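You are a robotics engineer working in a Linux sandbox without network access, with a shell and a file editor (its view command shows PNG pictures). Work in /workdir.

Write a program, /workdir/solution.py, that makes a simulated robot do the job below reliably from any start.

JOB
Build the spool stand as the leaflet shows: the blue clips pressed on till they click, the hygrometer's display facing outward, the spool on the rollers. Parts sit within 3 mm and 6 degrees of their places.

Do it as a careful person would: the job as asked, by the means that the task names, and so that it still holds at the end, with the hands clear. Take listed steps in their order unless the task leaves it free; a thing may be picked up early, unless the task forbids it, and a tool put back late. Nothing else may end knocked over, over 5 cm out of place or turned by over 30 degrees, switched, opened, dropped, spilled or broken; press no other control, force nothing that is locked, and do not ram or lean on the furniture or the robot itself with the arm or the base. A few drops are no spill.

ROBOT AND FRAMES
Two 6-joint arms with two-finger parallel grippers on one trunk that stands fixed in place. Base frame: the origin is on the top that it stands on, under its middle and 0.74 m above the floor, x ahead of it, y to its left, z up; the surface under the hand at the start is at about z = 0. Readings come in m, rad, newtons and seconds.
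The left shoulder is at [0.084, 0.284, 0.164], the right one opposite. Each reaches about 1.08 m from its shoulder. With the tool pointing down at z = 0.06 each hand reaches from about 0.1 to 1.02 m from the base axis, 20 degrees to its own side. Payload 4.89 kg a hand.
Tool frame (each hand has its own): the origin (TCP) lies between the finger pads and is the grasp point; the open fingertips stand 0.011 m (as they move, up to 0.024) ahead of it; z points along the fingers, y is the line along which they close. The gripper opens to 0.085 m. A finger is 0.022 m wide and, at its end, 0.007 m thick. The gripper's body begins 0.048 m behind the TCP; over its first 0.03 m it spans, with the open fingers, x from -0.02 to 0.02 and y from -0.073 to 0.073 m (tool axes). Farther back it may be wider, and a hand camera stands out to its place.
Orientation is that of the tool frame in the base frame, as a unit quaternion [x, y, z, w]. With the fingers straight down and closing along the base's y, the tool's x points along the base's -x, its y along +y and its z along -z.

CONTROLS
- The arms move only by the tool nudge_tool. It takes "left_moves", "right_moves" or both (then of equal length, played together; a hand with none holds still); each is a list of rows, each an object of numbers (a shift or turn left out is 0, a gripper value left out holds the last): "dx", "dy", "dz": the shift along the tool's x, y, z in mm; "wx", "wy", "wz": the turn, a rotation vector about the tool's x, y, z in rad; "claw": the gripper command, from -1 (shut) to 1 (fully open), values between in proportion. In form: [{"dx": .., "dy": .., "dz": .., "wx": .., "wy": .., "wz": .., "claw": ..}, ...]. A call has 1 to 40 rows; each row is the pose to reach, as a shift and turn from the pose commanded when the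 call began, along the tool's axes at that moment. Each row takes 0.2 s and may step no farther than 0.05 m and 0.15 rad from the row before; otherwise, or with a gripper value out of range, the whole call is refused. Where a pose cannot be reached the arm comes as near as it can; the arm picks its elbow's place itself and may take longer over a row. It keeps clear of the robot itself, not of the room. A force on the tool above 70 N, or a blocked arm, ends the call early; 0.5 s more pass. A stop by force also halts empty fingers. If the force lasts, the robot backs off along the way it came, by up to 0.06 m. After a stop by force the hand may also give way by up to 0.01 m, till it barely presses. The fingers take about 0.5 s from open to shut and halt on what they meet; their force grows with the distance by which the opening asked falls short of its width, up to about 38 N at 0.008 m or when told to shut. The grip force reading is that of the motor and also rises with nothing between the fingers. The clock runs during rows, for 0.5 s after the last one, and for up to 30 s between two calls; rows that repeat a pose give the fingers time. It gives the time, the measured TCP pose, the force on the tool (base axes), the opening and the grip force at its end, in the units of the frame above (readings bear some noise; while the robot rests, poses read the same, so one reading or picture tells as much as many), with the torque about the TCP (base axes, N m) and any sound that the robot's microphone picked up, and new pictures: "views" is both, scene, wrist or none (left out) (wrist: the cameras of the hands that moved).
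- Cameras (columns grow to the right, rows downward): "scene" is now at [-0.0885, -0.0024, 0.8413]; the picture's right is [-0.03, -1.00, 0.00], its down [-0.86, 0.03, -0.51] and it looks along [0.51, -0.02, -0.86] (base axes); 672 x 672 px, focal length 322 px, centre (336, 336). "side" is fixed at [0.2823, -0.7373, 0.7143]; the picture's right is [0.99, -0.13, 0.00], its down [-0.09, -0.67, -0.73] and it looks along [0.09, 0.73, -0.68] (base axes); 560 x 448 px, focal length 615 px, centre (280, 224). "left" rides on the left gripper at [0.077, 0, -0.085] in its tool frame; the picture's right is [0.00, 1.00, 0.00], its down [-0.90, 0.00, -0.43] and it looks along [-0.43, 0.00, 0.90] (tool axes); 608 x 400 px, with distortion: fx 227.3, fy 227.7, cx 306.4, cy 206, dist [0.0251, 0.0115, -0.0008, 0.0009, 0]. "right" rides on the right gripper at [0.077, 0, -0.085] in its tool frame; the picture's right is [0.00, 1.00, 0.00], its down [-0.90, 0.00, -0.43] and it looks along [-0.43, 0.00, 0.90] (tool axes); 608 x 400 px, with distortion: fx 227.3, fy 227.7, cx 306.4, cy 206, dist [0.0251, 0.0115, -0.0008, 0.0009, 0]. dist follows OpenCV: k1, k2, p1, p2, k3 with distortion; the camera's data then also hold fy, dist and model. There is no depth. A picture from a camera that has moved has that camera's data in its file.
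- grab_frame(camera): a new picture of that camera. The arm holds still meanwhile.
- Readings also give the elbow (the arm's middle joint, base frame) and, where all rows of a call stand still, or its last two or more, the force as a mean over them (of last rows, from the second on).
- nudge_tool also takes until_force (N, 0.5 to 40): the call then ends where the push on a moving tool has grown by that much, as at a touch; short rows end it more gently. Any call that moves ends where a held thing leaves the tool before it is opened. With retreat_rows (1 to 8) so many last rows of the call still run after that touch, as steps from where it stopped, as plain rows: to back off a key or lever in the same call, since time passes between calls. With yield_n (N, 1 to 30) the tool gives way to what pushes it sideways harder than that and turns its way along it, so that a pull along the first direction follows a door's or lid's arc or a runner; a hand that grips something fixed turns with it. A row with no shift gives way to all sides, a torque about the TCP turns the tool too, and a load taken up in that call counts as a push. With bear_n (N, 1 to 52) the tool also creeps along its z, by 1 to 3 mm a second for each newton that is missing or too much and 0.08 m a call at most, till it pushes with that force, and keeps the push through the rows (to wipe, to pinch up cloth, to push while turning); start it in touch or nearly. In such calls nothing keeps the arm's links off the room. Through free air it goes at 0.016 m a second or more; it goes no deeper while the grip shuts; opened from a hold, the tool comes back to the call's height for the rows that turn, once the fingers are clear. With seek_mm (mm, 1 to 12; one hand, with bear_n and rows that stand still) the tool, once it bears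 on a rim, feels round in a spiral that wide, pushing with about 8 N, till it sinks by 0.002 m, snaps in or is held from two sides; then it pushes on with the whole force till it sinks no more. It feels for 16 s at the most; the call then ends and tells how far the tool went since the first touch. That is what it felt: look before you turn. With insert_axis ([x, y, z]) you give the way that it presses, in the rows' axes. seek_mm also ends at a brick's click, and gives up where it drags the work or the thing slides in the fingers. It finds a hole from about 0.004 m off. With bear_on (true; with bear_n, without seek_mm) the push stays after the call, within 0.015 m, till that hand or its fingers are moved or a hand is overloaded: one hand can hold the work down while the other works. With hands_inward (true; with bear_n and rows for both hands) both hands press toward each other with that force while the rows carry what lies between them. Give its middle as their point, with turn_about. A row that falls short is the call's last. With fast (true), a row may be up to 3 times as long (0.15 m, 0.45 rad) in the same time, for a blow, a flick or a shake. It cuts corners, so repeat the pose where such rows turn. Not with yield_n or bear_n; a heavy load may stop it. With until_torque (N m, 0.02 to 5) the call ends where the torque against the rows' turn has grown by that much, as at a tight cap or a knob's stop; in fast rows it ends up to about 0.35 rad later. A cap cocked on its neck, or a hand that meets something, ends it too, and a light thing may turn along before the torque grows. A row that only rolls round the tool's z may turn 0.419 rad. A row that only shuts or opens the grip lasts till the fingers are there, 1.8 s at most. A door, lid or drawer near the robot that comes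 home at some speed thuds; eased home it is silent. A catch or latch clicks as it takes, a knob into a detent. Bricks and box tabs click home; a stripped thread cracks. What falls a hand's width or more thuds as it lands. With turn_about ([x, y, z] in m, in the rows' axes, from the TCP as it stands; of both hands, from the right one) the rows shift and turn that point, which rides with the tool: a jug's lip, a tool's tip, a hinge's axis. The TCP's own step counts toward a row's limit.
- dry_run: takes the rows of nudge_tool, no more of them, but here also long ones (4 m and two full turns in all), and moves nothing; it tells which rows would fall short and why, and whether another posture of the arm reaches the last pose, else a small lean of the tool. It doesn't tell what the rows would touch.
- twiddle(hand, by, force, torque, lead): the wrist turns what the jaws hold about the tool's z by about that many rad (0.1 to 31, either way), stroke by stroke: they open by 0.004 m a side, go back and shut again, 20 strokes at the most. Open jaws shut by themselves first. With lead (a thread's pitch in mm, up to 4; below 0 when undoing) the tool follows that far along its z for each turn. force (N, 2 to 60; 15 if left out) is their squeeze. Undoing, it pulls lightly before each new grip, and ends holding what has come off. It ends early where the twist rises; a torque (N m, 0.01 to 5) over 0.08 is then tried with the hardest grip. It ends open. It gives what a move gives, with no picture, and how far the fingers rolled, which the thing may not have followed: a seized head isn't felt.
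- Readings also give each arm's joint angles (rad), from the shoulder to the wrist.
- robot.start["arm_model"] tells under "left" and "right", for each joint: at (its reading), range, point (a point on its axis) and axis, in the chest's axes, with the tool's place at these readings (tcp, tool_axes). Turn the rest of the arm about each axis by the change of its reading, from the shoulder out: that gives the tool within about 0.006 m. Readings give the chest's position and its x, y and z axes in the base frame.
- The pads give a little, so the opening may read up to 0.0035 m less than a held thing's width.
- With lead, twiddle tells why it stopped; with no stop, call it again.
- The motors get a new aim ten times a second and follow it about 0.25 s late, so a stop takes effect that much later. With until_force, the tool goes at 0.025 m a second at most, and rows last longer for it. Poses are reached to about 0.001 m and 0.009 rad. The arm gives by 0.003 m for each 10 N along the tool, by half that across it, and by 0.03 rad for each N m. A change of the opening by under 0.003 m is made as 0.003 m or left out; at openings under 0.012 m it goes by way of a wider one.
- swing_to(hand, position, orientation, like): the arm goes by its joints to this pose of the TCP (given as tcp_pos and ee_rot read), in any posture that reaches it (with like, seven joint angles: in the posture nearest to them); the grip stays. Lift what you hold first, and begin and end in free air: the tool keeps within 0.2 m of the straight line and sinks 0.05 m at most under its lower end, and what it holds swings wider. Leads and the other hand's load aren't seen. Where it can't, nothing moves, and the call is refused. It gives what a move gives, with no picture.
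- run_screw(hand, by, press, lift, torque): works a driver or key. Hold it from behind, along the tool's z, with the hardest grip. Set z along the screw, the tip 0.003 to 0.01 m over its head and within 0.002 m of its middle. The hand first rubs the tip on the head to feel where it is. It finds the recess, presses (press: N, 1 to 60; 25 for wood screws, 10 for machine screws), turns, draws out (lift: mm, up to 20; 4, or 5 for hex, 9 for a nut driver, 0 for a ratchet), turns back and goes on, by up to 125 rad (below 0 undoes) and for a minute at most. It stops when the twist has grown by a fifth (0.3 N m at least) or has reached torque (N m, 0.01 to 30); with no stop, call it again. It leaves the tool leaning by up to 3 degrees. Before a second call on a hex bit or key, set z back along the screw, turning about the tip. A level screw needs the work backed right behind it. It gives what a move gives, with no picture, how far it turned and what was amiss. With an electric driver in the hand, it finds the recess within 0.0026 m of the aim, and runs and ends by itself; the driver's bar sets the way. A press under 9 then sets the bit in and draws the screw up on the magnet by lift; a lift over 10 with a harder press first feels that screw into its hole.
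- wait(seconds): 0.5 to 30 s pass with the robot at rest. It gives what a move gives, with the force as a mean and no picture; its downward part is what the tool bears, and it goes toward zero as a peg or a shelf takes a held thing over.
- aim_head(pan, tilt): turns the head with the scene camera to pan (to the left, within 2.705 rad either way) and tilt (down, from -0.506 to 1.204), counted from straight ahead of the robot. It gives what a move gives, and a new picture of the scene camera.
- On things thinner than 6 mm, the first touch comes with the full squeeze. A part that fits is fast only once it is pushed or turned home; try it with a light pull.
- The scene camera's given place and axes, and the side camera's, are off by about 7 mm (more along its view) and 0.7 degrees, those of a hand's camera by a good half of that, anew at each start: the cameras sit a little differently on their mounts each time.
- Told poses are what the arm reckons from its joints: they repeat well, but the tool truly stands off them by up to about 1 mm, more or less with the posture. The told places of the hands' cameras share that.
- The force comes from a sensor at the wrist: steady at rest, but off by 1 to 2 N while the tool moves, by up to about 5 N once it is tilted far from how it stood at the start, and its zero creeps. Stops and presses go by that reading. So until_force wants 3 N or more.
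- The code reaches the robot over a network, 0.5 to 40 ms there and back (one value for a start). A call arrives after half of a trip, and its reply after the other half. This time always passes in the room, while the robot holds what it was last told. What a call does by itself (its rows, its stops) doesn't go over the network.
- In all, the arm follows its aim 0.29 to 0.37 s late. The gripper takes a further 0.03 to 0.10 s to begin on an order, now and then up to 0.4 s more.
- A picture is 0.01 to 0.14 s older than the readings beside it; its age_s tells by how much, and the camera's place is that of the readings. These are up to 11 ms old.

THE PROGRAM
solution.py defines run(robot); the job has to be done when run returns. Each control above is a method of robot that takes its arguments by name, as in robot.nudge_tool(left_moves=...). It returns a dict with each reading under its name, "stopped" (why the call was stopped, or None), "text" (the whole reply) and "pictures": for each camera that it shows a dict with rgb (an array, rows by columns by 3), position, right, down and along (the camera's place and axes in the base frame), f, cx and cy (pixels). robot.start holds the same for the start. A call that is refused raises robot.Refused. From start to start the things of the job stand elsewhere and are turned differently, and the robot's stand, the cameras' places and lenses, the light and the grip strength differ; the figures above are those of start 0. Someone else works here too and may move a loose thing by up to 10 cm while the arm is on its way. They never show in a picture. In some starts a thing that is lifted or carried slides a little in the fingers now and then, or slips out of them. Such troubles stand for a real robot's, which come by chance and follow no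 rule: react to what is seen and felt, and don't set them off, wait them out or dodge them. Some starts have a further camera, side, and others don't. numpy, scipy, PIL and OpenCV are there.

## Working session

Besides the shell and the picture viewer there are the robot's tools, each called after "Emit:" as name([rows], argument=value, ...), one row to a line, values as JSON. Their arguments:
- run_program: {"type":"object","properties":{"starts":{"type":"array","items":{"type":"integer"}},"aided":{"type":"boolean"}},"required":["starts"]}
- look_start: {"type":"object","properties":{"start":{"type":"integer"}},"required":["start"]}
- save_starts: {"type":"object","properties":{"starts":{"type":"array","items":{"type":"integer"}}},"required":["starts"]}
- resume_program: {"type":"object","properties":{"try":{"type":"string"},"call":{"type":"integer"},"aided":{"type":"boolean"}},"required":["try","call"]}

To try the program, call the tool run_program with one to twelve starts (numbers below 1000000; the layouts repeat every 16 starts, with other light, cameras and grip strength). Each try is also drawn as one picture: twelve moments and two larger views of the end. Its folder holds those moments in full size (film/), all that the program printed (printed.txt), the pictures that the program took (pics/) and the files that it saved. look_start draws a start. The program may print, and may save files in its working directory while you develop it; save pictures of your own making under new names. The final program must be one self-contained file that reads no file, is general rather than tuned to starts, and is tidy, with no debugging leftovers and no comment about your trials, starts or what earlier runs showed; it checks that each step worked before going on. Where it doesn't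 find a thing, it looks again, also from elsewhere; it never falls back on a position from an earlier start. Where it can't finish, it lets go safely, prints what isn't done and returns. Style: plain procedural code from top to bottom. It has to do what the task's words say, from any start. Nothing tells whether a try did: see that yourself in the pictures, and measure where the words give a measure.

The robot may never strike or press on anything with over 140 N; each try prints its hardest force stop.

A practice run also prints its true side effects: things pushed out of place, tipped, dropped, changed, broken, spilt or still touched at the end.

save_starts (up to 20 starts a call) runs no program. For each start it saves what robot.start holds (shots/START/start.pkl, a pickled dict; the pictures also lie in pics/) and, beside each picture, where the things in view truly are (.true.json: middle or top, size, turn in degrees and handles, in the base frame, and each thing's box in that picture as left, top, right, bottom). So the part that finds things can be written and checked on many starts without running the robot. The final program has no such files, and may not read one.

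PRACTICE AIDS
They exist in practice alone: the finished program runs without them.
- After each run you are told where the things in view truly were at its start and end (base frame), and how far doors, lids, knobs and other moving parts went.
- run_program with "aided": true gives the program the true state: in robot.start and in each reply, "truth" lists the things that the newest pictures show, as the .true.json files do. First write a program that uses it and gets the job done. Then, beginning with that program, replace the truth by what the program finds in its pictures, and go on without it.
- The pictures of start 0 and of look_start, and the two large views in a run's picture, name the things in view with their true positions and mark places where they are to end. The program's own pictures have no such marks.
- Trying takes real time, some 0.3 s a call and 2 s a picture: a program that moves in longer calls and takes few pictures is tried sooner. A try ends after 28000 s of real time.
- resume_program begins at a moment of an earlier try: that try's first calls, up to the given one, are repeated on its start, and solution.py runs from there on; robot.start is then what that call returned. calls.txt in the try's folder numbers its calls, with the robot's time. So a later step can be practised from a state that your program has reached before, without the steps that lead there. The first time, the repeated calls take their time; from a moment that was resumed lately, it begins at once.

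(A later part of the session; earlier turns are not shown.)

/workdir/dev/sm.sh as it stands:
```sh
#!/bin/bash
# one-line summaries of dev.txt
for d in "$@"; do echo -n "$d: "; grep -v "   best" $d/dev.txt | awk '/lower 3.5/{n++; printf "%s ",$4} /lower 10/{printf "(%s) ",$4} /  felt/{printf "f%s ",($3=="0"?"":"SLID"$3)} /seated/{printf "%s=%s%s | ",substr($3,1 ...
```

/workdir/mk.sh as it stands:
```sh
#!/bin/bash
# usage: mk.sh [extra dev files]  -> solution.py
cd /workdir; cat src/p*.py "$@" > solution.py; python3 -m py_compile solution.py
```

```bash
cd /workdir; ./mk.sh dev/wrap.py; cat dev/wrap.py; cat dev/chk.py
```

```text
# ======== dev wrapper
import pickle, time, sys, warnings
warnings.simplefilter('ignore')
np.set_printoptions(precision=2, suppress=True, linewidth=200)
class Spy:
    def __init__(s, robot):
        s.r = robot; s.start = robot.start; s.Refused = robot.Refused; s.log = [('start', {}, s.slim(robot.start))]
    def slim(s, r):
        r = dict(r); r['pictures'] = {k: {a: (cv2.imencode('.png', b)[1] if a == 'rgb' else b) for a, b in p.items()} for k, p in r.get('pictures', {}).items()}; return r
    def __getattr__(s, name):
        def call(**kw):
            r = getattr(s.r, name)(**kw); s.log.append((name, kw, s.slim(r)))
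            if r.get('heard') or (r.get('stopped') and 'until_force' not in kw) or (r.get('stopped') and 'left' in r['stopped'][20:]): say('  REPLY', r.get('heard'), r.get('stopped'))
            return r
        return call
_run = run
def run(robot):
    spy = Spy(robot)
    try: _run(spy)
    finally: pickle.dump(spy.log, open('log.pkl', 'wb'))
LOG = []
def fmt(T): return str(np.r_[T[:3, 3], Rotation.from_matrix(T[:3, :3]).as_euler('ZYX', degrees=True)].round(1))
def say(*a):
    with open('dev.txt', 'a') as f: print(len(STATE['robot'].log) - 1, *a, file=f)
def spy_on(name, after):
    f = globals()[name]
    def g(*a, **k):
        r = f(*a, **k); after(r, *a, **k); return r
    globals()[name] = g
def near_truth(th):
    N = {'clip':'clip','frame':'frame','roller':'roller','pod':'pod','hygrometer':'hygrom','eye':'filament eye','spool':'sample spool','base':'base','leaflet':'leaflet'}
    for name, kw, r in STATE['robot'].log[::-1]:
        if name == 'grab_frame':
            c = [t for t in r.get('truth', []) if N[th['kind']] in t['name']]
            if not c or th['pose'] is None: return ''
            m = middle_of(th['kind'], th['pose']); t = min(c, key=lambda t: np.linalg.norm(1000 * np.array(t['centre']) - m))
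            return f"err {(m - 1000 * np.array(t['centre'])).round(1)} y{t['yaw']} t{t['tilt']}"
LAST = {}
spy_on('agreement', lambda r, *a: LAST.update(a=round(r, 2)))
spy_on('best_pose', lambda r, th, v, g: r[1] > 0.3 and say('   best', th['kind'], len(v), fmt(r[0]), round(r[1], 2)))
spy_on('calibrate', lambda r, h, b: say('calib', h, bool(r), STATE['mount', h][:3, 3], np.degrees(rotvec(STATE['mount', h])), STATE['offset', h], fmt(b['pose'])))
spy_on('inspect', lambda r, th: say('inspect', th['kind'], fmt(th['pose']), near_truth(th)))
spy_on('refit', lambda r, th, *a: say('  refit', th['kind'], fmt(th['pose']), LAST['a'], near_truth(th)))
spy_on('lower', lambda r, h, T, f: say('  lower', f, None if r is None else round(r, 1), (STATE['tool', h][:2, 3] - T[:2, 3]).round(1)))
spy_on('seated', lambda r, p, home, v: say('  seated', p['kind'], r, LAST['a'], near_truth({**p, 'pose': home})))
spy_on('plan_move', lambda r, p, s, t: (len(t) < 3 and s is p['pose'] and sys._getframe(2).f_code.co_name == 'fetch') and say('plan', p['kind'], r and (r['hand'], r['park'], round(r['cost']), r['grasp']['width'], round(lean(s @ r['grasp']['tool'])))))
spy_on('pick', lambda r, p, plan, v: say('  picked gap', round(STATE['gap', plan['hand']], 1)))
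spy_on('press', lambda r, *a: say('  pressed'))
_rl = refit_load
def refit_load(h, v):
    a = STATE['load', h]['held']; _rl(h, v); b = STATE['load', h]['held']; k = STATE['load', h]['part']
    say('  in hand', (middle_of(k['kind'], b) - middle_of(k['kind'], a)).round(1), np.degrees(rotvec(b @ inv(a))).round(1), round(agreement(k, k['pose'], [v], 3), 2), near_truth(k))
_T = Trouble
class Trouble(Exception):
    def __init__(s, m):
        super().__init__(m); say('TROUBLE', m, LAST.get('a'))
_look = look
def look(h):
    import copy
    v = _look(h); STATE['robot'].log[-1][2]['dev'] = copy.deepcopy(dict(things=THINGS, state={k: x for k, x in STATE.items() if k[0] in ('mount', 'offset', 'load', 'calibrated', 'wood', 'tool', 'gap', 'joints')}, caller=sys._getframe(1).f_code.co_name))
    return v
spy_on('plan_detour', lambda r, p, t: say('detour', r[0] and (r[0]['hand'], r[0]['park'], round(r[0]['cost']), r[0]['grasp']['width'], fmt(r[1]))))
spy_on('is_gone', lambda r, th, v: (r or th['seat'] is not None) and say('  gone?', th['kind'], r, LAST.get('a')))
spy_on('feel_slide', lambda r, h, *a: say('  felt', round(r, 1)))
spy_on('drag', lambda r, p: say('TROUBLE x dragged', r, fmt(p['pose'])))
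# usage: chk.py < pasted 'truly, at the end' lines ; checks places relative to the base
import re,sys,numpy as np
SE={'frame':[(0,34,33),(0,-34,33)],'roller':[(40,0,48),(-40,0,48)],'clip':[(x,y,62.7) for x in(40,-40) for y in (34,-34)],'pod':[(-96,0,28)],'hygrometer':[(91,-30,25)],'filament eye':[(96,24,40)],'sample spool':[(0,0,116.5)]}
for line in sys.stdin:
    it=[(n.split(': ')[-1].strip('; '),1000*np.array(eval(p)),float(a)) for n,p,a in re.findall(r'([^;\[\]]+?) middle (\[.*?\]), turned (-?[\d.]+)',line)]
    if not it: continue
    b=[t for t in it if 'stand base' in t[0]][0]; c,s=np.cos(np.radians(b[2])),np.sin(np.radians(b[2])); out=[]
    for k,seats in SE.items():
        P=[t for t in it if k in t[0]]
        for q in seats:
            w=np.array([b[1][0]+c*q[0]-s*q[1],b[1][1]+s*q[0]+c*q[1],q[2]]); t=min(P,key=lambda t:np.linalg.norm(t[1]-w))
            m=360 if k=='hygrometer' else 180; out.append((np.linalg.norm(t[1]-w),abs((t[2]-b[2]+m/2)%m-m/2),k))
    print(line[:8],'worst %.1f mm (%s), %.0f deg'%(max(out)[0],max(out)[2],max(o[1] for o in out)))
```

Emit:
run_program(starts=[59,47], aided=true)

```text
start 59: the program ran to its end; ended at 1082 s after 574 calls; force stops 0; side effects: none; picture: runs/039_start59/film.png
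truly, at the start (base frame, m): stand base middle [0.249, -0.104, 0.008], turned -19.0 degrees; orange side frame middle [0.425, 0.232, 0.033], turned -90.0 degrees; white roller middle [0.355, 0.271, 0.026], turned -90.0 degrees; orange side frame middle [0.471, 0.232, 0.033], turned -90.0 degrees; white roller middle [0.355, 0.191, 0.026], turned -90.0 degrees; green desiccant pod middle [0.194, 0.071, 0.022], turned 20.0 degrees; black hygrometer middle [0.312, -0.246, 0.019], turned 41.0 degrees; yellow filament eye middle [0.214, -0.385, 0.04], turned -59.0 degrees; small sample spool middle [0.467, -0.334, 0.084], turned -81.0 degrees; blue axle clip middle [0.072, 0.061, 0.006], turned 103.0 degrees; blue axle clip middle [0.447, 0.055, 0.006], turned -13.0 degrees; blue axle clip middle [0.237, 0.159, 0.006], turned -89.0 degrees; blue axle clip middle [0.62, 0.173, 0.006], turned -103.0 degrees; leaflet middle [0.643, -0.077, 0.133], turned -90.0 degrees; spool rest middle [0.467, -0.332, 0.01], turned -81.0 degrees; parts board middle [0.373, 0.232, 0.009], turned -90.0 degrees
truly, at the end (base frame, m): stand base middle [0.249, -0.104, 0.008], turned -19.0 degrees; orange side frame middle [0.26, -0.072, 0.033], turned 161.0 degrees; white roller middle [0.21, -0.091, 0.048], turned 161.0 degrees; orange side frame middle [0.238, -0.136, 0.033], turned 161.0 degrees; white roller middle [0.287, -0.117, 0.048], turned 161.0 degrees; green desiccant pod middle [0.158, -0.072, 0.028], turned -19.0 degrees; black hygrometer middle [0.325, -0.161, 0.025], turned -19.0 degrees; yellow filament eye middle [0.347, -0.112, 0.04], turned -20.0 degrees; small sample spool middle [0.249, -0.104, 0.116], turned -19.0 degrees; blue axle clip middle [0.222, -0.058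, 0.063], turned -20.0 degrees; blue axle clip middle [0.298, -0.085, 0.063], turned -20.0 degrees; blue axle clip middle [0.276, -0.149, 0.063], turned -19.0 degrees; blue axle clip middle [0.2, -0.123, 0.063], turned -19.0 degrees
Trying again: the frame left the fingers
Trying again: the clip is not where it was
The spool stand is built.

start 47: the program ran to its end; ended at 2269 s after 1105 calls; force stops 0; side effects: none; picture: runs/039_start47/film.png
truly, at the start (base frame, m): stand base middle [0.401, -0.032, 0.008], turned -126.0 degrees; orange side frame middle [0.426, 0.313, 0.033], turned -82.0 degrees; white roller middle [0.351, 0.342, 0.026], turned -82.0 degrees; orange side frame middle [0.471, 0.32, 0.033], turned -82.0 degrees; white roller middle [0.363, 0.262, 0.026], turned -82.0 degrees; green desiccant pod middle [0.189, -0.123, 0.022], turned -120.0 degrees; black hygrometer middle [0.222, -0.066, 0.019], turned -14.0 degrees; yellow filament eye middle [0.236, -0.362, 0.04], turned -94.0 degrees; small sample spool middle [0.404, -0.278, 0.084], turned -91.0 degrees; blue axle clip middle [0.395, 0.125, 0.006], turned -60.0 degrees; blue axle clip middle [0.195, 0.435, 0.006], turned -102.0 degrees; blue axle clip middle [0.225, 0.126, 0.006], turned 71.0 degrees; blue axle clip middle [0.258, 0.044, 0.006], turned -18.0 degrees; leaflet middle [0.641, 0.01, 0.133], turned -87.0 degrees; spool rest middle [0.404, -0.276, 0.01], turned -91.0 degrees; parts board middle [0.374, 0.306, 0.009], turned -82.0 degrees
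truly, at the end (base frame, m): stand base middle [0.401, -0.031, 0.008], turned -126.0 degrees; orange side frame middle [0.43, -0.052, 0.033], turned -126.0 degrees; white roller middle [0.427, -0.001, 0.052], turned -128.0 degrees; orange side frame middle [0.374, -0.01, 0.038], turned -126.0 degrees; white roller middle [0.379, -0.065, 0.049], turned -126.0 degrees; green desiccant pod middle [0.189, -0.123, 0.022], turned -120.0 degrees; black hygrometer middle [0.222, -0.066, 0.019], turned -14.0 degrees; yellow filament eye middle [0.236, -0.362, 0.04], turned -94.0 degrees; small sample spool middle [0.404, -0.274, 0.084], turned -91.0 degrees; blue axle clip middle [0.455, -0.021, 0.063], turned -126.0 degrees; blue axle clip middle [0.26, 0.06, 0.009], turned 45.0 degrees; blue axle clip middle [0.349, -0.044, 0.064], turned 53.0 degrees; blue axle clip middle [0.408, -0.086, 0.063], turned 54.0 degrees
Trying again: the frame left the fingers
Trying again: the frame left the fingers
Trying again: the clip has slid in the fingers
Trying again: the clip has slid in the fingers
Trying again: the clip has slid in the fingers
Trying again: the clip has slid in the fingers
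Trying again: the clip has slid in the fingers
Trying again: the clip has slid in the fingers
Trying again: the clip has slid in the fingers
Trying again: the clip has slid in the fingers
Trying again: the clip has slid in the fingers
Trying again: the clip has slid in the fingers
Trying again: the clip has slid in the fingers
Trying again: the clip has slid in the fingers
Trying again: the clip has slid in the fingers
Trying again: the clip has slid in the fingers
Trying again: the clip has slid in the fingers
Trying again: the clip has slid in the fingers
Trying again: the clip has slid in the fingers
Trying again: the clip has slid in the fingers
Trying again: the clip has slid in the fingers
Trying again: the clip has slid in the fingers
Trying again: the clip has slid in the fingers
Trying again: the clip has slid in the fingers
Trying again: the clip has slid in the fingers
Not done: clip, pod, hygrometer, eye, spool
```

```bash
cd /workdir; bash dev/sm.sh runs/039_*; grep -v "   best" runs/039_start47/dev.txt | head -90
```

```text
runs/039_start47: -0.3 fram=0.94 | 
   T@122 frame left the fingers 0.93; D 
   T@164 frame left the fingers 0.9; D 0.4 10.1 14.6 fSLID4.6 5.9 (4.7) fram=0.78 | 7.3 (6.4) roll=0.79 | 13.2 (7.5) roll=0.76 | 2.1 clip=0.92 | p1.5 | 0.2 clip=0.86 | p0.5 | 3.7 (3.5) 9.6 
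   T@385 clip has slid in the; 0.5 7.1 7.4 f 3.4 (3.3) 7.4 f 3.4 (3.2) clip=0.84 | p2.2 | D -0.2 15.2 16.7 
   T@486 clip has slid in the; 1.1 14.9 15.0 
   T@517 clip has slid in the; 0.5 10.9 16.3 
   T@550 clip has slid in the; 0.4 10.5 14.3 
   T@577 clip has slid in the; 0.0 13.1 16.4 
   T@608 clip has slid in the; 0.2 10.3 15.9 
   T@636 clip has slid in the; -0.0 15.2 16.1 
   T@665 clip has slid in the; -0.0 10.5 14.4 
   T@693 clip has slid in the; -0.2 14.7 14.3 
   T@725 clip has slid in the; 0.3 14.9 14.0 
   T@753 clip has slid in the; -0.3 10.2 15.8 
   T@780 clip has slid in the; 0.0 15.0 14.3 
   T@807 clip has slid in the; -0.1 15.6 16.1 
   T@834 clip has slid in the; 0.2 14.8 16.0 
   T@864 clip has slid in the; -0.2 15.3 16.0 
   T@892 clip has slid in the; 0.2 15.6 16.2 
   T@921 clip has slid in the; 0.3 15.6 15.8 
   T@952 clip has slid in the; -0.1 15.8 16.3 
   T@980 clip has slid in the; 0.2 10.5 14.4 
   T@1009 clip has slid in the; -0.0 14.5 16.0 
   T@1042 clip has slid in the; -0.1 10.4 16.0 
   T@1070 clip has slid in the; 0.1 15.0 15.8 
   T@1097 clip has slid in the; -0.2 
runs/039_start59: 
   T@108 frame left the fingers 0.95; 8.7 10.3 f 8.8 9.8 0.3 fram=0.92 | -0.1 fram=0.95 | 0.1 roll=0.84 | -0.2 roll=0.78 | 
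   T@244 clip is not where it; GONE-clip 1.8 clip=0.79 | p0.6 | 2.1 clip=0.8 | p0.8 | 2.7 (2.7) clip=0.85 | p0.6 | D -0.1 6.0 7.4 f 6.4 6.1 2.1 clip=0.86 | p1.4 | -0.6 pod=0.85 | 9.6 9.6 f 9.6 9.5 8.6 (-0.2) hygr=0.83 | 0.4 eye=0.88 | 0.0 spoo=0.89 | 
60 calib right True [ 1.32 -2.64  1.65] [0.09 0.38 0.29] [ 0.06 -0.07 -0.  ] [ 401.1  -31.3    0.  -126.2    0.     0. ]
85 calib left True [0.77 3.92 0.32] [0.18 0.15 0.32] [0.49 0.48 0.  ] [ 401.   -31.3    0.  -126.2    0.     0. ]
91 inspect frame [426.3 313.8   5.4 -81.7   0.    0. ] err [ 0.3  0.8 -0.6] y-82.0 t0
91 plan frame ('left', 0, 1, 8, 0)
94   refit frame [426.2 313.8   5.5 -81.7   0.    0. ] 0.93 err [ 0.2  0.8 -0.5] y-82.0 t0
96   refit frame [426.2 313.6   5.5 -81.7   0.    0. ] 0.93 err [ 0.2  0.6 -0.5] y-82.0 t0
98   picked gap 8.1
101   in hand [-0.3 -0.4 -0.2] [ 0.   0.1 -0.1] 0.89 err [ 1.   0.6 -0.4] y-126.0 t0
101   refit base [ 401.2  -31.     0.  -126.2    0.     0. ] 0.95 err [ 0.2  1.  -0.3] y-126.0 t0
104   lower 3.5 -0.3 [ 0.3 -0.2]
107   seated frame True 0.94 err [ 0.7 -0.1  0. ] y-126.0 t0
113 inspect frame [471.5 320.5   6.  -81.6   0.    0. ] err [ 0.5  0.5 -0. ] y-82.0 t0
113 plan frame ('left', 0, 1, 8, 0)
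116   refit frame [471.6 320.5   5.9 -81.7   0.    0. ] 0.95 err [ 0.6  0.5 -0.1] y-82.0 t0
118   refit frame [471.7 320.5   5.8 -81.6   0.    0. ] 0.93 err [ 0.7  0.5 -0.2] y-82.0 t0
120   picked gap 8.1
122   REPLY thud stopped in row 11 (left hand): the held thing left the tool; the commanded pose is now the measured one
122 TROUBLE the frame left the fingers 0.93
142 inspect frame [453.  130.6  13.8  72.9   8.   92.5] err [ 0.7  0.5 -0.4] y-107.0 t93
148 inspect frame [453.  130.6  13.8  73.    8.   92.6] err [ 0.7  0.5 -0.4] y-107.0 t93
148 plan frame None
148 detour ('right', 0, 90, 54, '[ 480.9 -440.9   58.   135.   -90.     0. ]')
155   refit frame [452.4 130.1  13.8  72.9   8.   92.6] 0.94 err [ 0.1  0.  -0.4] y-107.0 t93
157   refit frame [452.2 129.6  13.5  73.    8.   92.6] 0.9 err [-0.1 -0.5 -0.7] y-107.0 t93
159   picked gap 54.0
164   REPLY thud stopped in row 5 (right hand): the held thing left the tool; the commanded pose is now the measured one
164 TROUBLE the frame left the fingers 0.9
186 inspect frame [ 443.3 -379.6    4.  -157.7    0.    90. ] err [ 1.   0.4 -0. ] y22.0 t90
192 inspect frame [ 443.3 -379.6    4.  -157.7   -0.    90. ] err [ 1.   0.4 -0. ] y22.0 t90
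192 plan frame None
192 detour ('right', 0, 113, 54, '[ 519.1 -479.1   58.   135.    90.     0. ]')
197   refit frame [ 443.2 -379.6    4.  -157.7    0.    90. ] 0.91 err [ 0.9  0.3 -0. ] y22.0 t90
199   refit frame [ 442.5 -379.9    3.6 -157.8    0.    90. ] 0.92 err [ 0.3  0.1 -0.4] y22.0 t90
201   picked gap 54.0
205   lower 3.5 0.4 [-0.4  0.4]
214 inspect frame [ 519.1 -479.    58.    32.3   90.  -102.7] err [ 0.   0.1 -0. ] y-45.0 t90
214 plan frame ('right', 0, 44, 8, 45)
219   refit frame [ 519.  -479.1   58.    32.7   90.  -102.4] 0.91 err [-0.1  0.  -0. ] y45.0 t90
221   refit frame [ 518.9 -479.1   58.    32.    90.  -103. ] 0.93 err [-0.1  0.  -0. ] y-74.0 t90
223   picked gap 8.1
227   in hand [-1.6 -0.1 -0.1] [-0.   0.1 -0. ] 0.69 err [-2.3 -4.3  2.8] y-126.0 t2
227   refit base [ 401.   -31.2    0.  -126.2    0.     0. ] 0.81 err [ 0.  -0.2 -0.3] y-126.0 t0
231   lower 3.5 10.1 [0.3 0.3]
234   lower 3.5 14.6 [0.5 0.3]
234   felt 4.6
237   in hand [-1.7 -0.2 -0.1] [-0.   0.1 -0. ] 0.5 err [-2.4 -3.9 -1.8] y-126.0 t2
237   refit base [ 400.9  -31.2    0.  -126.2    0.     0. ] 0.84 err [-0.1 -0.2 -0.3] y-126.0 t0
241   lower 3.5 5.9 [-0.  -0.4]
242   lower 10 4.7 [-0.1 -0.9]
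245   seated frame True 0.78 err [-2.5 -3.2 -5. ] y-126.0 t5
255 inspect roller [363.1 263.   25.8  98.3  -0.   -0. ] err [ 1.1  1.  -0.2] y-82.0 t90
255 plan roller ('left', 0, 4, 20.5, 0)
259   refit roller [363.1 262.9  25.6  98.4  -0.   -0. ] 0.8 err [ 1.1  0.9 -0.4] y-82.0 t90
261   refit roller [363.2 262.6  25.7  98.5  -0.   -0. ] 0.81 err [ 1.2  0.6 -0.3] y-82.0 t90
263   picked gap 19.7
266   in hand [-0.3 -0.4 -0. ] [ 0.  0. -0.] 0.93 err [ 1.2  0.5 -0.5] y-127.0 t90
266   refit base [ 401.3  -31.6    0.  -126.3    0.     0. ] 0.88 err [ 0.3 -0.6 -0.3] y-126.0 t0
269   lower 3.5 7.3 [-0.4  0.2]
270   lower 10 6.4 [ 0.4 -0.3]
273   seated roller True 0.79 err [-0.4 -0.9 -1. ] y-128.0 t89
279 inspect roller [351.5 342.   25.9 -81.5  -0.   -0. ] err [ 0.5 -0.  -0.1] y-82.0 t90
279 plan roller ('left', 0, 4, 20.5, 0)
283   refit roller [351.4 342.   26.  -81.6  -0.    0. ] 0.82 err [ 0.4 -0.  -0. ] y-82.0 t90
285   refit roller [351.3 342.1  25.8 -81.6  -0.   -0. ] 0.86 err [ 0.3  0.1 -0.2] y-82.0 t90
287   picked gap 20.0
290   in hand [-0.2 -0.5 -0.1] [ 0.  0. -0.] 0.93 err [0.4 0.7 0.2] y-126.0 t90
290   refit base [ 401.   -31.4    0.  -126.3    0.     0. ] 0.89 err [ 0.  -0.4 -0.3] y-126.0 t0
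293   lower 3.5 13.2 [0.6 0.1]
294   lower 10 7.5 [ 0.7 -0.3]
297   seated roller True 0.76 err [-0.3 -0.1 -4. ] y-127.0 t83
303 inspect clip [259.1  46.8   5.8 -18.2   0.   90. ] err [ 0.3  0.3 -0.2] y-18.0 t90
303 plan clip ('left', 0, 71, 22, 38)
307   refit clip [259.1  47.    5.8 -18.2  -0.   90. ] 0.84 err [ 0.3  0.5 -0.2] y-18.0 t90
309   refit clip [258.9  47.1   5.7 -18.3  -0.   90. ] 0.86 err [ 0.1  0.6 -0.3] y-18.0 t90
311   picked gap 21.9
315   in hand [ 0.3 -0.2  0.3] [-0.  0. -0.] 0.78 err [ 1.3 -0.8  0.4] y54.0 t0
315   refit base [ 401.6  -31.9    0.  -126.4    0.     0. ] 0.81 err [ 0.6 -0.9 -0.3] y-126.0 t0
317   lower 3.5 2.1 [0.6 0.3]
320   seated clip True 0.92 err [ 1.1 -0.2 -1.4] y54.0 t0
324   lower 4 1.5 [0.3 0. ]
328   REPLY snap None
329   pressed
335 inspect clip [397.8 126.4   5.7 -60.2  -0.   90. ] err [ 0.6  0.1 -0.3] y-60.0 t90
335 plan clip ('right', 0, 68, 22, 45)
341   refit clip [398.2 126.5   5.7 -60.6  -0.   90. ] 0.85 err [ 1.   0.2 -0.3] y-60.0 t90
343   refit clip [398.2 126.5   6.1 -60.8  -0.   90. ] 0.74 err [0.9 0.2 0.1] y-60.0 t90
345   picked gap 21.9
349   in hand [-0.2 -0.  -0.1] [-0.   0.1  0. ] 0.64 err [-0.1 -0.  -0.9] y-127.0 t0
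349   refit base [ 401.1  -31.3    0.  -126.3    0.     0. ] 0.9 err [ 0.1  0.7 -0.3] y-126.0 t0
351   lower 3.5 0.2 [ 0.2 -0.6]
```

View /workdir/runs/039_start47/film.png

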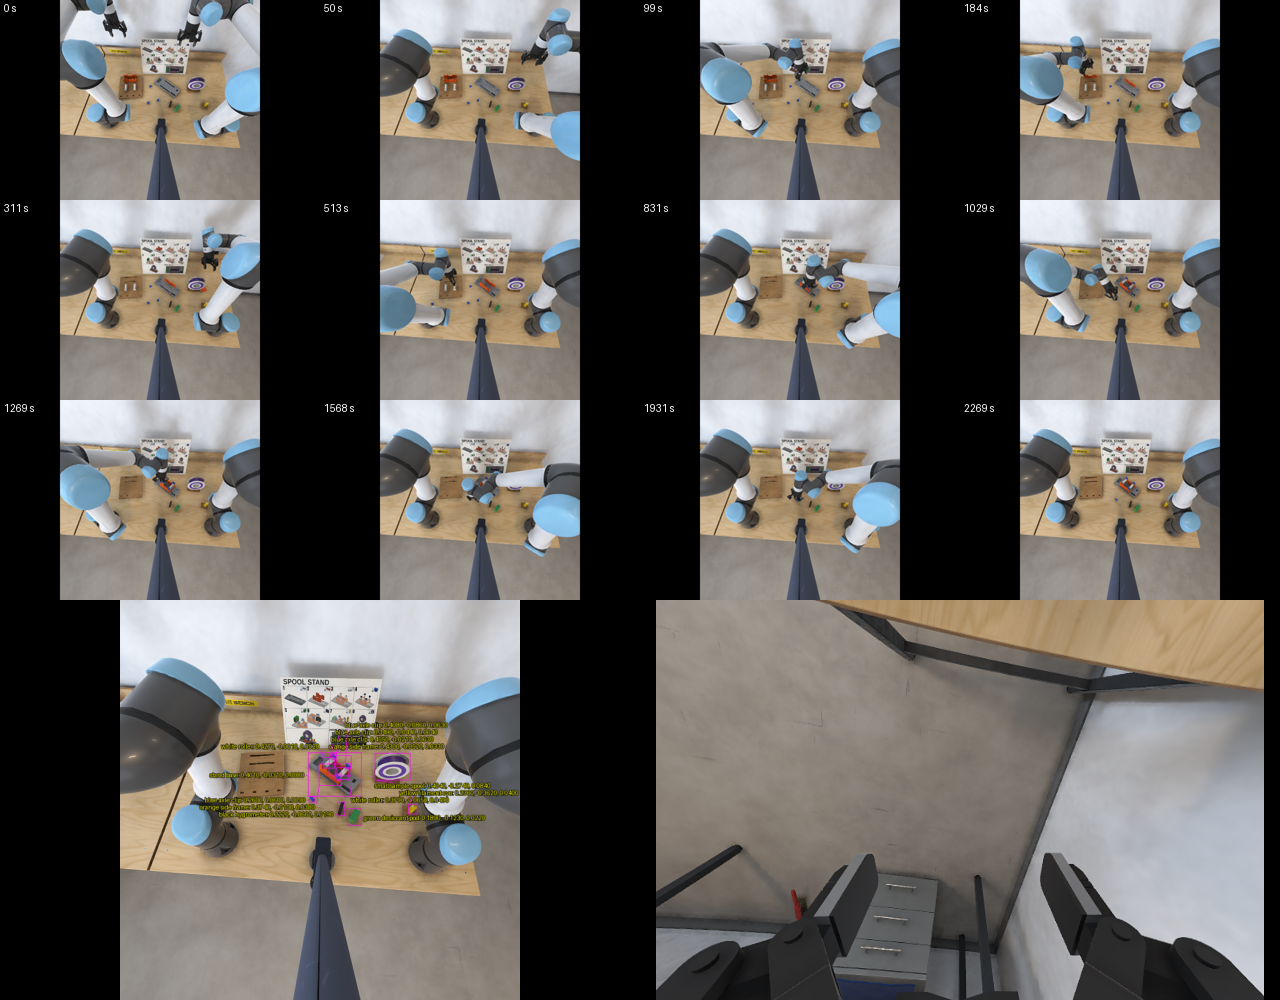

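```bash
cd /workdir; cat src/p4_vision.py
```

```text
# ---------------------------------------------------------------- pictures

def view_of(hand, picture):
    """A hand camera's picture without distortion, with its colours as compared with the wood of the table."""
    lens = np.array([[picture["f"], 0, picture["cx"]], [0, picture["fy"], picture["cy"]], [0, 0, 1]])
    height, width = picture["rgb"].shape[:2]
    across, down = cv2.initUndistortRectifyMap(lens, np.array(picture["dist"], float), None, lens, (width, height), cv2.CV_32FC1)
    rgb = cv2.remap(picture["rgb"].astype(np.float32), across, down, cv2.INTER_CUBIC).clip(0, 255)
    turn = Rotation.from_matrix(np.column_stack([picture["right"], picture["down"], picture["along"]])).as_rotvec()
    view = {"hand": hand, "told": pose(1000 * np.array(picture["position"]), turn),
            "focal": lens.diagonal()[:2], "centre": lens[:2, 2], "rgb": cv2.GaussianBlur(rgb, (0, 0), 0.5),
            "free": (across > 1) & (down > 1) & (across < width - 2) & (down < height - 2)}
    view["free"] &= ~finger_mask(view)
    arms = arm_spheres(hand, STATE["joints", hand])[:3] + arm_spheres(OTHER[hand], STATE["joints", OTHER[hand]])
    view["robot"] = np.vstack([POLE] + arms)[::2] + [0, 0, 0, 8]
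    view["loads"] = [(part, part["pose"]) for part in loads()]
    red, green, blue = np.log(cv2.GaussianBlur(rgb, (0, 0), 0.8) + 4).transpose(2, 0, 1)
    tones = np.dstack([red - green, blue - green, (red + green + blue) / 3])
    if ("wood", hand) not in STATE:
        table = pixels(view, np.mgrid[100:500:8, -500:500:8, 0:1].reshape(3, -1).T)
        STATE["wood", hand] = np.median(sample(tones, table[sample(scene_mask(view), table) > 0.99]), axis=0)
    view["tones"] = tones - STATE["wood", hand].astype(np.float32)
    return view


def camera(view):
    return pose(STATE["offset", view["hand"]]) @ view["told"] @ STATE["mount", view["hand"]]


def pixels(view, points):
    local = apply(inv(camera(view)), points)
    return local[..., :2] / np.maximum(local[..., 2:], 1) * view["focal"] + view["centre"]


def sample(image, spots):
    """The image's values at these pixels, zero outside it."""
    flat = np.clip(spots.reshape(-1, 2), -9, 9999).astype(np.float32)
    padded = np.pad(flat, ((0, 256 - len(flat) % 256), (0, 0))).reshape(-1, 256, 2)
    values = cv2.remap(np.asarray(image, np.float32), padded, None, cv2.INTER_LINEAR)
    return values.reshape(-1, *image.shape[2:])[:len(flat)].reshape(spots.shape[:-1] + image.shape[2:])


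def in_sight(view, spots):
    return sample(view["free"], spots) > 0.99


def outline_mask(view, clouds, grow):
    """The pixels that the convex hulls of these point clouds cover."""
    mask = np.zeros(view["free"].shape, np.uint8)
    for cloud in clouds:
        ahead = apply(inv(camera(view)), cloud)[:, 2]
        if ahead.max() > 20:
            a, b = cloud[ahead > 10, None], cloud[None, ahead <= 10]
            share = (ahead[ahead > 10, None] - 10) / (ahead[ahead > 10, None] - ahead[None, ahead <= 10])
            seen = np.vstack([a[:, 0], (a + share[..., None] * (b - a)).reshape(-1, 3)])
            cv2.fillConvexPoly(mask, cv2.convexHull(pixels(view, seen).round().astype(np.int32)), 1)
    return cv2.dilate(mask, np.ones((2 * grow + 1,) * 2, np.uint8)) > 0


def thing_mask(view, thing, grow):
    return outline_mask(view, [apply(thing["pose"], piece["corners"]) for piece in KINDS[thing["kind"]]["pieces"]], grow)


def finger_mask(view):
    """The pixels that show the hand's own fingers."""
    hand = view["hand"]
    half, tip = STATE["gap", hand] / 2, tip_depth(STATE["gap", hand])
    boxes = [[((-38, 38), (-45, 45), (-100, -70))], [((-20, 20), (-20, 20), (-100, -50))],
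             [((-11, 11), (half, half + 7), (tip - 38, tip))],
             [((-8, 8), (half, half + 11), (tip - 8, tip - 7)), ((-14, 14), (half + 2, half + 33), (tip - 50, tip - 44))],
             [((-20, 20), (half + 1, half + 32), (tip - 56, tip - 46)), ((-20, 20), (6, 72), (-90, -70))]]
    clouds = [np.array([corner for box in group for corner in itertools.product(*box)]) for group in boxes]
    clouds = [apply(STATE["tool", hand], cloud * [1, s, 1]) for cloud in clouds for s in (1, -1)]
    return outline_mask(view, clouds, 2 if ("calibrated", hand) in STATE else 7)


def scene_mask(view):
    """The pixels that show neither the robot nor what it holds."""
    if "scene" not in view:
        ball = unit(np.array([way for way in itertools.product((-1, 0, 1), repeat=3) if any(way)]))
        clouds = [sphere[:3] + ball * sphere[3] for sphere in view["robot"]]
        clouds += [apply(T, KINDS[part["kind"]]["corners"]) for part, T in view["loads"]]
        view["scene"] = view["free"] & ~outline_mask(view, clouds, 5)
    return view["scene"]


def colour_map(view, colour):
    """How well each pixel has this colour, from 0 to 1."""
    if colour not in view:
        red, blue, light = view["tones"].transpose(2, 0, 1)
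        pale = np.minimum(0.3 * blue - 0.45 * red - 0.075, 0.3 - 0.5 * np.hypot(red + 0.15, blue - 0.27))
        margin = {"blue": np.minimum(blue - 0.5, -0.3 - red) * 2,
                  "orange": np.minimum(red - 0.33, 0.1 - blue) * 3,
                  "green": np.minimum(-0.22 - red, -0.5 * red - 0.15 - blue) * 3,
                  "yellow": np.minimum(-0.38 - blue, 0.3 - abs(red)) * 3,
                  "black": np.minimum(-0.62 - light, 2 * pale + 0.2) * 2,
                  "display": np.minimum((light + 0.62) * 4, (-0.04 - red) * 10),
                  "grey": np.minimum(pale * 8, light + 1.2),
                  "white": np.minimum(pale * 8 + np.clip(light, 0, 1), (light + 0.45) * 2),
                  "spool": np.maximum(np.minimum(pale * 8, (light + 0.45) * 2), np.minimum(blue - 0.5, red + 0.15) * 3)}[colour]
        view[colour] = np.clip(margin + 0.5, 0, 1)
    return view[colour]


def hidden(eye, points, kind, T):
    """Which of the points a thing at T hides from the eye."""
    eye, rays = apply(inv(T), eye), apply(inv(T), points) - apply(inv(T), eye)
    lengths = np.linalg.norm(rays, axis=1)
    to_middle = KINDS[kind]["middle"] - eye
    near = np.flatnonzero(np.linalg.norm(np.cross(rays, to_middle), axis=1) < KINDS[kind]["radius"] * lengths)
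    result = np.zeros(len(points), bool)
    for piece in KINDS[kind]["pieces"] if len(near) else ():
        slope = rays[near] @ piece["planes"][:, :3].T + 1e-9
        meets = -(depth_in(piece, eye) + 0.05) / slope
        enters, leaves = np.where(slope < 0, meets, 0).max(1), np.where(slope > 0, meets, 9).min(1)
        result[near] |= (enters < leaves) & (enters < 1 - 0.4 / lengths[near])
    return result


def visible(view, thing, T, points):
    """Which of these points of a thing at T the picture shows."""
    eye = camera(view)[:3, 3]
    rays, centres = points - eye, view["robot"][:, :3] - eye
    along = np.clip(unit(rays) @ centres.T, 0, np.linalg.norm(rays, axis=1)[:, None])
    misses = np.sum(centres ** 2, 1) - 2 * along * (unit(rays) @ centres.T) + along ** 2 > view["robot"][:, 3] ** 2
    shown = in_sight(view, pixels(view, points)) & misses.all(1)
    solids = [(other, other["pose"]) for other in blockers(thing)] + [(part, T @ part["seat"]) for part in riders(thing)]
    for solid, U in [(thing, T)] + solids + [load for load in view["loads"] if load[0] is not thing]:
        shown[shown] = ~hidden(eye, points[shown], solid["kind"], U)
    return shown


def blockers(thing):
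    return [other for other in others(thing, *loads(), *riders(thing)) if other["kind"] != "leaflet"]


def face_pixels(view, thing, T, rows, facing=0.25):
    """The pixels of those of a thing's face samples that the picture shows, and not too much aslant."""
    points, normals = apply(T, rows[:, 0]), rows[:, 1] @ T[:3, :3].T
    points = points[np.sum(unit(camera(view)[:3, 3] - points) * normals, 1) > facing]
    return pixels(view, points[visible(view, thing, T, points)])


# ---------------------------------------------------------------- fitting shapes to pictures

def find_edges(view, thing, T, reach):
    """Looks across each edge of a thing at T for the edge in the picture.

    Gives the edges' points, their normals in the picture, how far off they were found, the weight of
    each find and whether it belongs to the outline. A long reach goes by the thing's colour alone.
    """
    kind = KINDS[thing["kind"]]
    point, way, first, second = (kind["edges"] @ T[:3, :3].T).transpose(1, 0, 2)
    point = point + T[:3, 3]
    sight = camera(view)[:3, 3] - point
    a, b, bend = np.sum(sight * first, 1) > 0, np.sum(sight * second, 1) > 0, np.sum(first * second, 1)
    outline = (a != b) | (a & (bend > 0.9999))
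    use = a != b if reach > 3 else outline | (a & b & (bend < 0.8))
    use[use] = visible(view, thing, T, point[use])
    point, spot = point[use], pixels(view, point[use])
    along = unit(pixels(view, point + 0.1 * way[use]) - spot)
    normal = along[:, ::-1] * [1, -1]
    outward = pixels(view, point + 0.1 * (first + second)[use]) - spot
    normal *= np.where(np.sum(normal * outward, 1) < 0, -1, 1)[:, None]
    offsets = np.arange(-reach - 1, reach + 1.01, 0.25)
    image = 60 * colour_map(view, kind["colour"])[..., None].repeat(3, 2) if reach > 3 else view["rgb"]
    lines = spot[:, None] + offsets[:, None] * normal[:, None]
    profile = np.mean([sample(image, lines + side * along[:, None]) for side in (-1, 0, 1)], axis=0)
    change = profile[:, :-4] - profile[:, 4:]
    slope = np.maximum(change[..., 0], 0) if reach > 3 else np.linalg.norm(change, axis=2)
    slope *= in_sight(view, lines[:, 2:-2])
    left, here, right, offsets = slope[:, :-2], slope[:, 1:-1], slope[:, 2:], offsets[3:-3]
    peaks = here * ((here >= left) & (here >= right) & (left > 0) & (right > 0))
    best = np.arange(len(point)), np.argmax(peaks * np.exp(-0.5 * (offsets / reach) ** 2), axis=1)
    shift = offsets[best[1]] + 0.125 * np.clip((left - right)[best] / np.minimum((left - 2 * here + right)[best], -1e-6), -1, 1)
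    return point, normal, shift, np.clip((peaks[best] - 4) / 14, 0, 1), outline[use]


def edge_equations(view, thing, T, reach, pivot):
    """Each edge's offset in pixels, its weight, and its change with the thing's pose and the hand's calibration."""
    point, normal, shift, weight, _ = find_edges(view, thing, T, reach)
    C = camera(view)
    local = apply(inv(C), point)
    normal = normal * view["focal"]
    pull = np.column_stack([normal, -np.sum(normal * local[:, :2], 1) / local[:, 2]]) / local[:, 2:]
    world = pull @ C[:3, :3].T
    axes = pivot[:3, :3]
    slopes = np.hstack([world @ axes, np.cross(point - pivot[:3, 3], world) @ axes, -pull, -np.cross(local, pull), -world])
    return shift, weight, slopes


def refine(thing, T, views, freedom, reaches=(3, 2, 1.5), axes=np.eye(3), calibrate=False):
    """Moves T till the thing's edges lie on those of the pictures.

    freedom is how far it may be off along and about the axes, in mm and degrees. With calibrate, the
    mount of the views' camera and the offset of its hand's readings are fitted too.
    """
    spread = np.array([*freedom, *([4, 4, 5, 0.6, 0.6, 0.6, 1.5, 1.5, 0.15] if calibrate else [1e-5] * 9)], float)
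    spread[[3, 4, 5, 9, 10, 11]] *= np.pi / 180
    total = np.zeros(15)
    for reach in reaches:
        pivot = pose(middle_of(thing["kind"], T))
        pivot[:3, :3] = axes
        shift, weight, slopes = map(np.concatenate, zip(*[edge_equations(view, thing, T, reach, pivot) for view in views]))
        step, slopes = np.zeros(15), slopes * spread
        for scale in (1, 0.5, 0.3, 0.25, 0.25):
            trust = weight / (1 + ((shift - slopes @ step) / (scale * reach)) ** 2) * (0.3 if reach <= 3 else 0.1)
            step = np.linalg.solve(slopes.T @ (slopes * trust[:, None]) + np.eye(15), slopes.T @ (trust * shift) - total)
        total += step
        step = step * spread
        T = pivot @ pose(step[:3], step[3:6]) @ inv(pivot) @ T
        if calibrate:
            hand = views[0]["hand"]
            STATE["mount", hand] = STATE["mount", hand] @ pose(step[6:9], step[9:12])
            STATE["offset", hand] = STATE["offset", hand] + step[12:]
    return T


def agreement(thing, T, views, upright=0):
    """How well the pictures bear out a thing at T, from 0 to 1, by its colour and by its outline.

    upright is the extra weight of edges that tell how high in the picture the thing is.
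    """
    kind = KINDS[thing["kind"]]
    colours, found, wanted = [], 0, 3
    facing = 0.5 if kind["colour"] == "black" else 0.25  # Seen aslant, black faces mirror their surroundings.
    for view in views:
        colours += list(sample(colour_map(view, kind["colour"]), face_pixels(view, thing, T, kind["faces"], facing)))
        calibrated = ("calibrated", view["hand"]) in STATE
        point, normal, shift, weight, outline = find_edges(view, thing, T, 3 if calibrated else 8)
        slack = np.hypot(1, 0.85 * view["focal"][0] / np.linalg.norm(point - camera(view)[:3, 3], axis=1)) if calibrated else 6
        share = outline * (1 + upright * normal[:, 1] ** 2)
        found, wanted = found + share @ (np.minimum(2 * weight, 1) * np.exp(-(shift / slack) ** 2)), wanted + share.sum()
    return min(1, sum(colours) / (len(colours) + 3) / 0.7) * found / wanted


def panel_votes(thing, T, view):
    """For each visible point of the panels of a thing at T, from -1 to 1, whether it looks like a panel."""
    kind = KINDS[thing["kind"]]
    patches = face_pixels(view, thing, T, kind["patches"], 0.3)
    if kind.get("display"):
        return 2 * sample(colour_map(view, "display"), patches) - 1
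    red = kind["shade"] * np.log(view["rgb"][..., 0] + 4)
    body = sample(red, face_pixels(view, thing, T, kind["faces"]))
    return np.clip((sample(red, patches) - np.percentile(body, 35)) / 0.3 - 1, -1, 1) if len(body) > 10 else np.zeros(0)


def right_way_round(thing, T, views):
    """Of the poses that share T's outline, the one whose panels lie where the pictures show them."""
    kind = KINDS[thing["kind"]]
    if not len(kind["patches"]):
        return T
    choices = [T] + [T @ spin_about(kind["middle"], axis, 180) for axis in (Z, Y, X)]
    choices = [U for U in choices if thing["fell"] or U[2, 2] > -0.5]
    return max(choices, key=lambda U: sum(panel_votes(thing, U, view).sum() for view in views) + 6 * (U is T))


def levelled(thing, T, views, reaches):
    """Fits the pose of a thing that lies flat, on the table or on something else."""
    name = thing["kind"]
    T = aligned(T, up_of(T), Z, KINDS[name]["middle"])
    on_table = floor_of(name, T) < 2.5
    T = raised(T, -floor_of(name, T)) if on_table else T
    return refine(thing, T, views, (8, 8, 0.05 if on_table else 3, 0.01, 0.01, 10), reaches)


def settle(thing, T, views):
    """Fits a rough pose to the pictures. Gives the poses that may be right, each with its likelihood."""
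    name = thing["kind"]
    if KINDS[name].get("flat"):
        T = refine(thing, T, views, (15, 15, 0.01, 0.01, 0.01, 15), (8, 5, 3, 2, 1.5))
        return [(refine(thing, right_way_round(thing, T, views), views, (5, 5, 0.01, 0.01, 0.01, 5)), 1)]
    U = top_up(name, refine(thing, T, views, (15, 15, 8, 10, 10, 15), (8, 5, 3, 2)))
    U = top_up(name, refine(thing, U, views, (5, 5, 5, 8, 8, 8), (3, 2)))
    poses = [(levelled(thing, U, views, (3, 2, 1.5)), 1), (levelled(thing, T, views, (3, 3, 3, 2, 1.5)), 0.97)]
    if U[2, :3] @ up_of(U) < np.cos(np.radians(3 + 130 / KINDS[name]["radius"])):
        outline = moved(U, skin_spheres(name))
        poses += [(U, 0.9)] if any(gap_to(other["kind"], other["pose"], outline) < 2 for other in others(thing)) else []
    return [(right_way_round(thing, U, views), likelihood) for U, likelihood in poses]


def evidence(view, thing):
    """For each pixel, 1 where it speaks for the thing, -1 where against, and 0 where it cannot tell."""
    colour = KINDS[thing["kind"]]["colour"]
    votes = (2 * colour_map(view, colour) - 1) * scene_mask(view)
    if colour == "black":
        votes[(votes < 0) & ((view["tones"][..., 2] < -0.3) | (colour_map(view, "display") > 0.9))] *= 0.3
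    pale = ("white", "grey", "black", "spool")
    for other in others(thing, *loads()):
        kind = KINDS[other["kind"]]
        alike = kind["colour"] == colour or other["kind"] in ("leaflet", "spool") or (kind["colour"] in pale and colour in pale)
        if kind["colour"] and (other["kind"], colour) not in (("base", "black"), ("base", "white")):
            votes[thing_mask(view, other, 2) & (alike | (votes < 0) & (other["kind"] != "base"))] = 0
    return votes


def occupancy(views, votes, points):
    """How much the pictures together speak for each point being filled by the thing."""
    total, count = 0, 0.7
    for view, image in zip(views, votes):
        values = sample(image, pixels(view, points))
        total, count = total + values, count + abs(values)
    return total / count


def rough_poses(thing, views, votes, spot, ups, floors):
    """For each up and floor, the few resting poses near a spot that fill the thing's colour best."""
    name = thing["kind"]
    kind, grain = KINDS[name], KINDS[name]["grain"]
    point, _, first, second = kind["edges"][np.sum(kind["edges"][:, 2] * kind["edges"][:, 3], 1) < 0.8].transpose(1, 0, 2)
    chosen = np.linspace(0, len(point) - 1, 90).astype(int)
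    inner, outer = (point - 0.6 * grain * (first + second))[chosen], (point + 1.2 * grain * (first + second))[chosen]
    half = int(kind["radius"] / grain) + 15
    top = max(floors) + max(abs(up) @ (kind["high"] - kind["low"]) for up in ups)
    cells = np.mgrid[-half:half + 1, -half:half + 1, -5:int(top / grain) + 5].transpose(1, 2, 3, 0)
    origin = np.array([spot[0], spot[1], 0])
    volume = occupancy(views, votes, origin + grain * cells).ravel()
    strides = np.array([cells.shape[1] * cells.shape[2], cells.shape[2], 1])
    shifts = np.array(list(itertools.product(range(-12, 13), range(-12, 13), [0])))
    starts = ((shifts - cells[0, 0, 0]) @ strides)[:, None]
    ranked = []
    for up, floor in itertools.product(ups, floors):
        found, best = [], []
        for yaw in range(0, 360, 10 if kind["radius"] < 50 else 6):
            T = resting(name, up, yaw, np.zeros(2), floor)
            score = [volume[starts + (apply(T, cloud) / grain).round().astype(int) @ strides].mean(1) for cloud in (inner, outer)]
            score = score[0] - 0.6 * score[1]
            found.append((score.max(), pose(origin + grain * shifts[score.argmax()]) @ T))
        for score, T in sorted(found, key=lambda entry: -entry[0]):
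            if (len(best) < 3 and all(unlike(name, T, U) > 2.5 * grain for _, U in best)
                    and all(unlike(name, T, U) > grain for _, U in ranked)):
                best.append((score, T))
        ranked += best
    most = max(score for score, _ in ranked)
    return [T for score, T in ranked if score >= most - 0.45]


def unlike(kind, A, B):
    """How far the outlines of a thing at A and at B lie apart."""
    a, b = apply(A, KINDS[kind]["corners"]), apply(B, KINDS[kind]["corners"])
    return np.linalg.norm(a[:, None] - b, axis=2).min(1).max()


def possible(thing, T):
    """1 if a thing at T would be clear of the table, the robot's feet and all that it cannot have pushed aside, else 0.4."""
    solid = np.vstack([[*middle_of(thing["kind"], T), 5], moved(T, skin_spheres(thing["kind"]))])
    feet = np.vstack([POLE] + [arm_spheres(hand, STATE["joints", hand])[0] for hand in HANDS])
    firm = [other for other in others(thing, *riders(thing))
            if other["seat"] is not None or other["kind"] in (thing["kind"], "base", "leaflet", "spool")]
    clear = all(gap_to(other["kind"], other["pose"], solid) > -3.4 for other in firm)
    return 1 if clear and floor_of(thing["kind"], T) > -4 and sphere_gap(solid[:1], feet) > 0 else 0.4


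def best_pose(thing, views, guesses):
    """Settles each guess and gives the best pose with its agreement."""
    fits = [(U, likelihood * possible(thing, U) * agreement(thing, U, views))
            for T in guesses for U, likelihood in settle(thing, T, views)]
    return max(fits, key=lambda fit: fit[1])


def likely_spots(thing, views, votes, heights):
    """The middles of the patches over the table where the pictures agree on the thing's colour, best first."""
    grain = max(3, KINDS[thing["kind"]]["grain"])
    cells = np.mgrid[-60:WALL:grain, -650:650:grain, 0:1].transpose(1, 2, 3, 0)[:, :, 0]
    heat = np.max([cv2.GaussianBlur(occupancy(views, votes, cells + Z * height), (0, 0), 0.8) for height in heights], axis=0)
    count, labels = cv2.connectedComponents((heat > 0.15).astype(np.uint8))
    patches = sorted((labels == i for i in range(1, count)), key=lambda patch: -(heat[patch] ** 3).sum())
    return [np.average(cells[patch], axis=0, weights=heat[patch]) for patch in patches[:5]]


def floors_at(thing, spot):
    """The heights at which a thing near the spot may rest: on the table, in a slot or on another thing."""
    column = beads(np.append(spot[:2], 0), np.append(spot[:2], 80), KINDS[thing["kind"]]["radius"] / 2)
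    under = [other for other in blockers(thing) if gap_to(other["kind"], other["pose"], column) < 0]
    tops = [apply(other["pose"], KINDS[other["kind"]]["corners"])[:, 2].max() for other in under]
    return {0, *[2 * round(top / 2) for top in tops], *[KINDS[thing["kind"]].get("stands", 6) for _ in under]}


def detect(thing, views, as_laid_out=False):
    """Searches the pictures for the thing, in any resting pose or as laid out. Gives the best pose with its agreement."""
    kind = KINDS[thing["kind"]]
    as_laid_out = as_laid_out or kind.get("flat")
    ups, floors = (kind["ups"][:1], [kind.get("stands", 0)]) if as_laid_out else (kind["ups"], [0, 18, 60])
    votes = [evidence(view, thing) for view in views]
    heights = {floor + abs(up) @ (kind["high"] - kind["low"]) / 2 for up in ups for floor in floors}
    found = []
    for spot in likely_spots(thing, views, votes, heights) if views else ():
        showing = [i for i, view in enumerate(views) if in_sight(view, pixels(view, spot))]
        showing = sorted(showing, key=lambda i: np.linalg.norm(camera(views[i])[:3, 3] - spot))[:5]
        if len(showing) > 1 and all(score < SURE_FIT for _, score in found):
            near, near_votes = [views[i] for i in showing], [votes[i] for i in showing]
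            guesses = rough_poses(thing, near, near_votes, spot, ups, floors if as_laid_out else floors_at(thing, spot))
            found.append(best_pose(thing, near, guesses))
    return max(found, key=lambda entry: entry[1], default=(None, 0))
```

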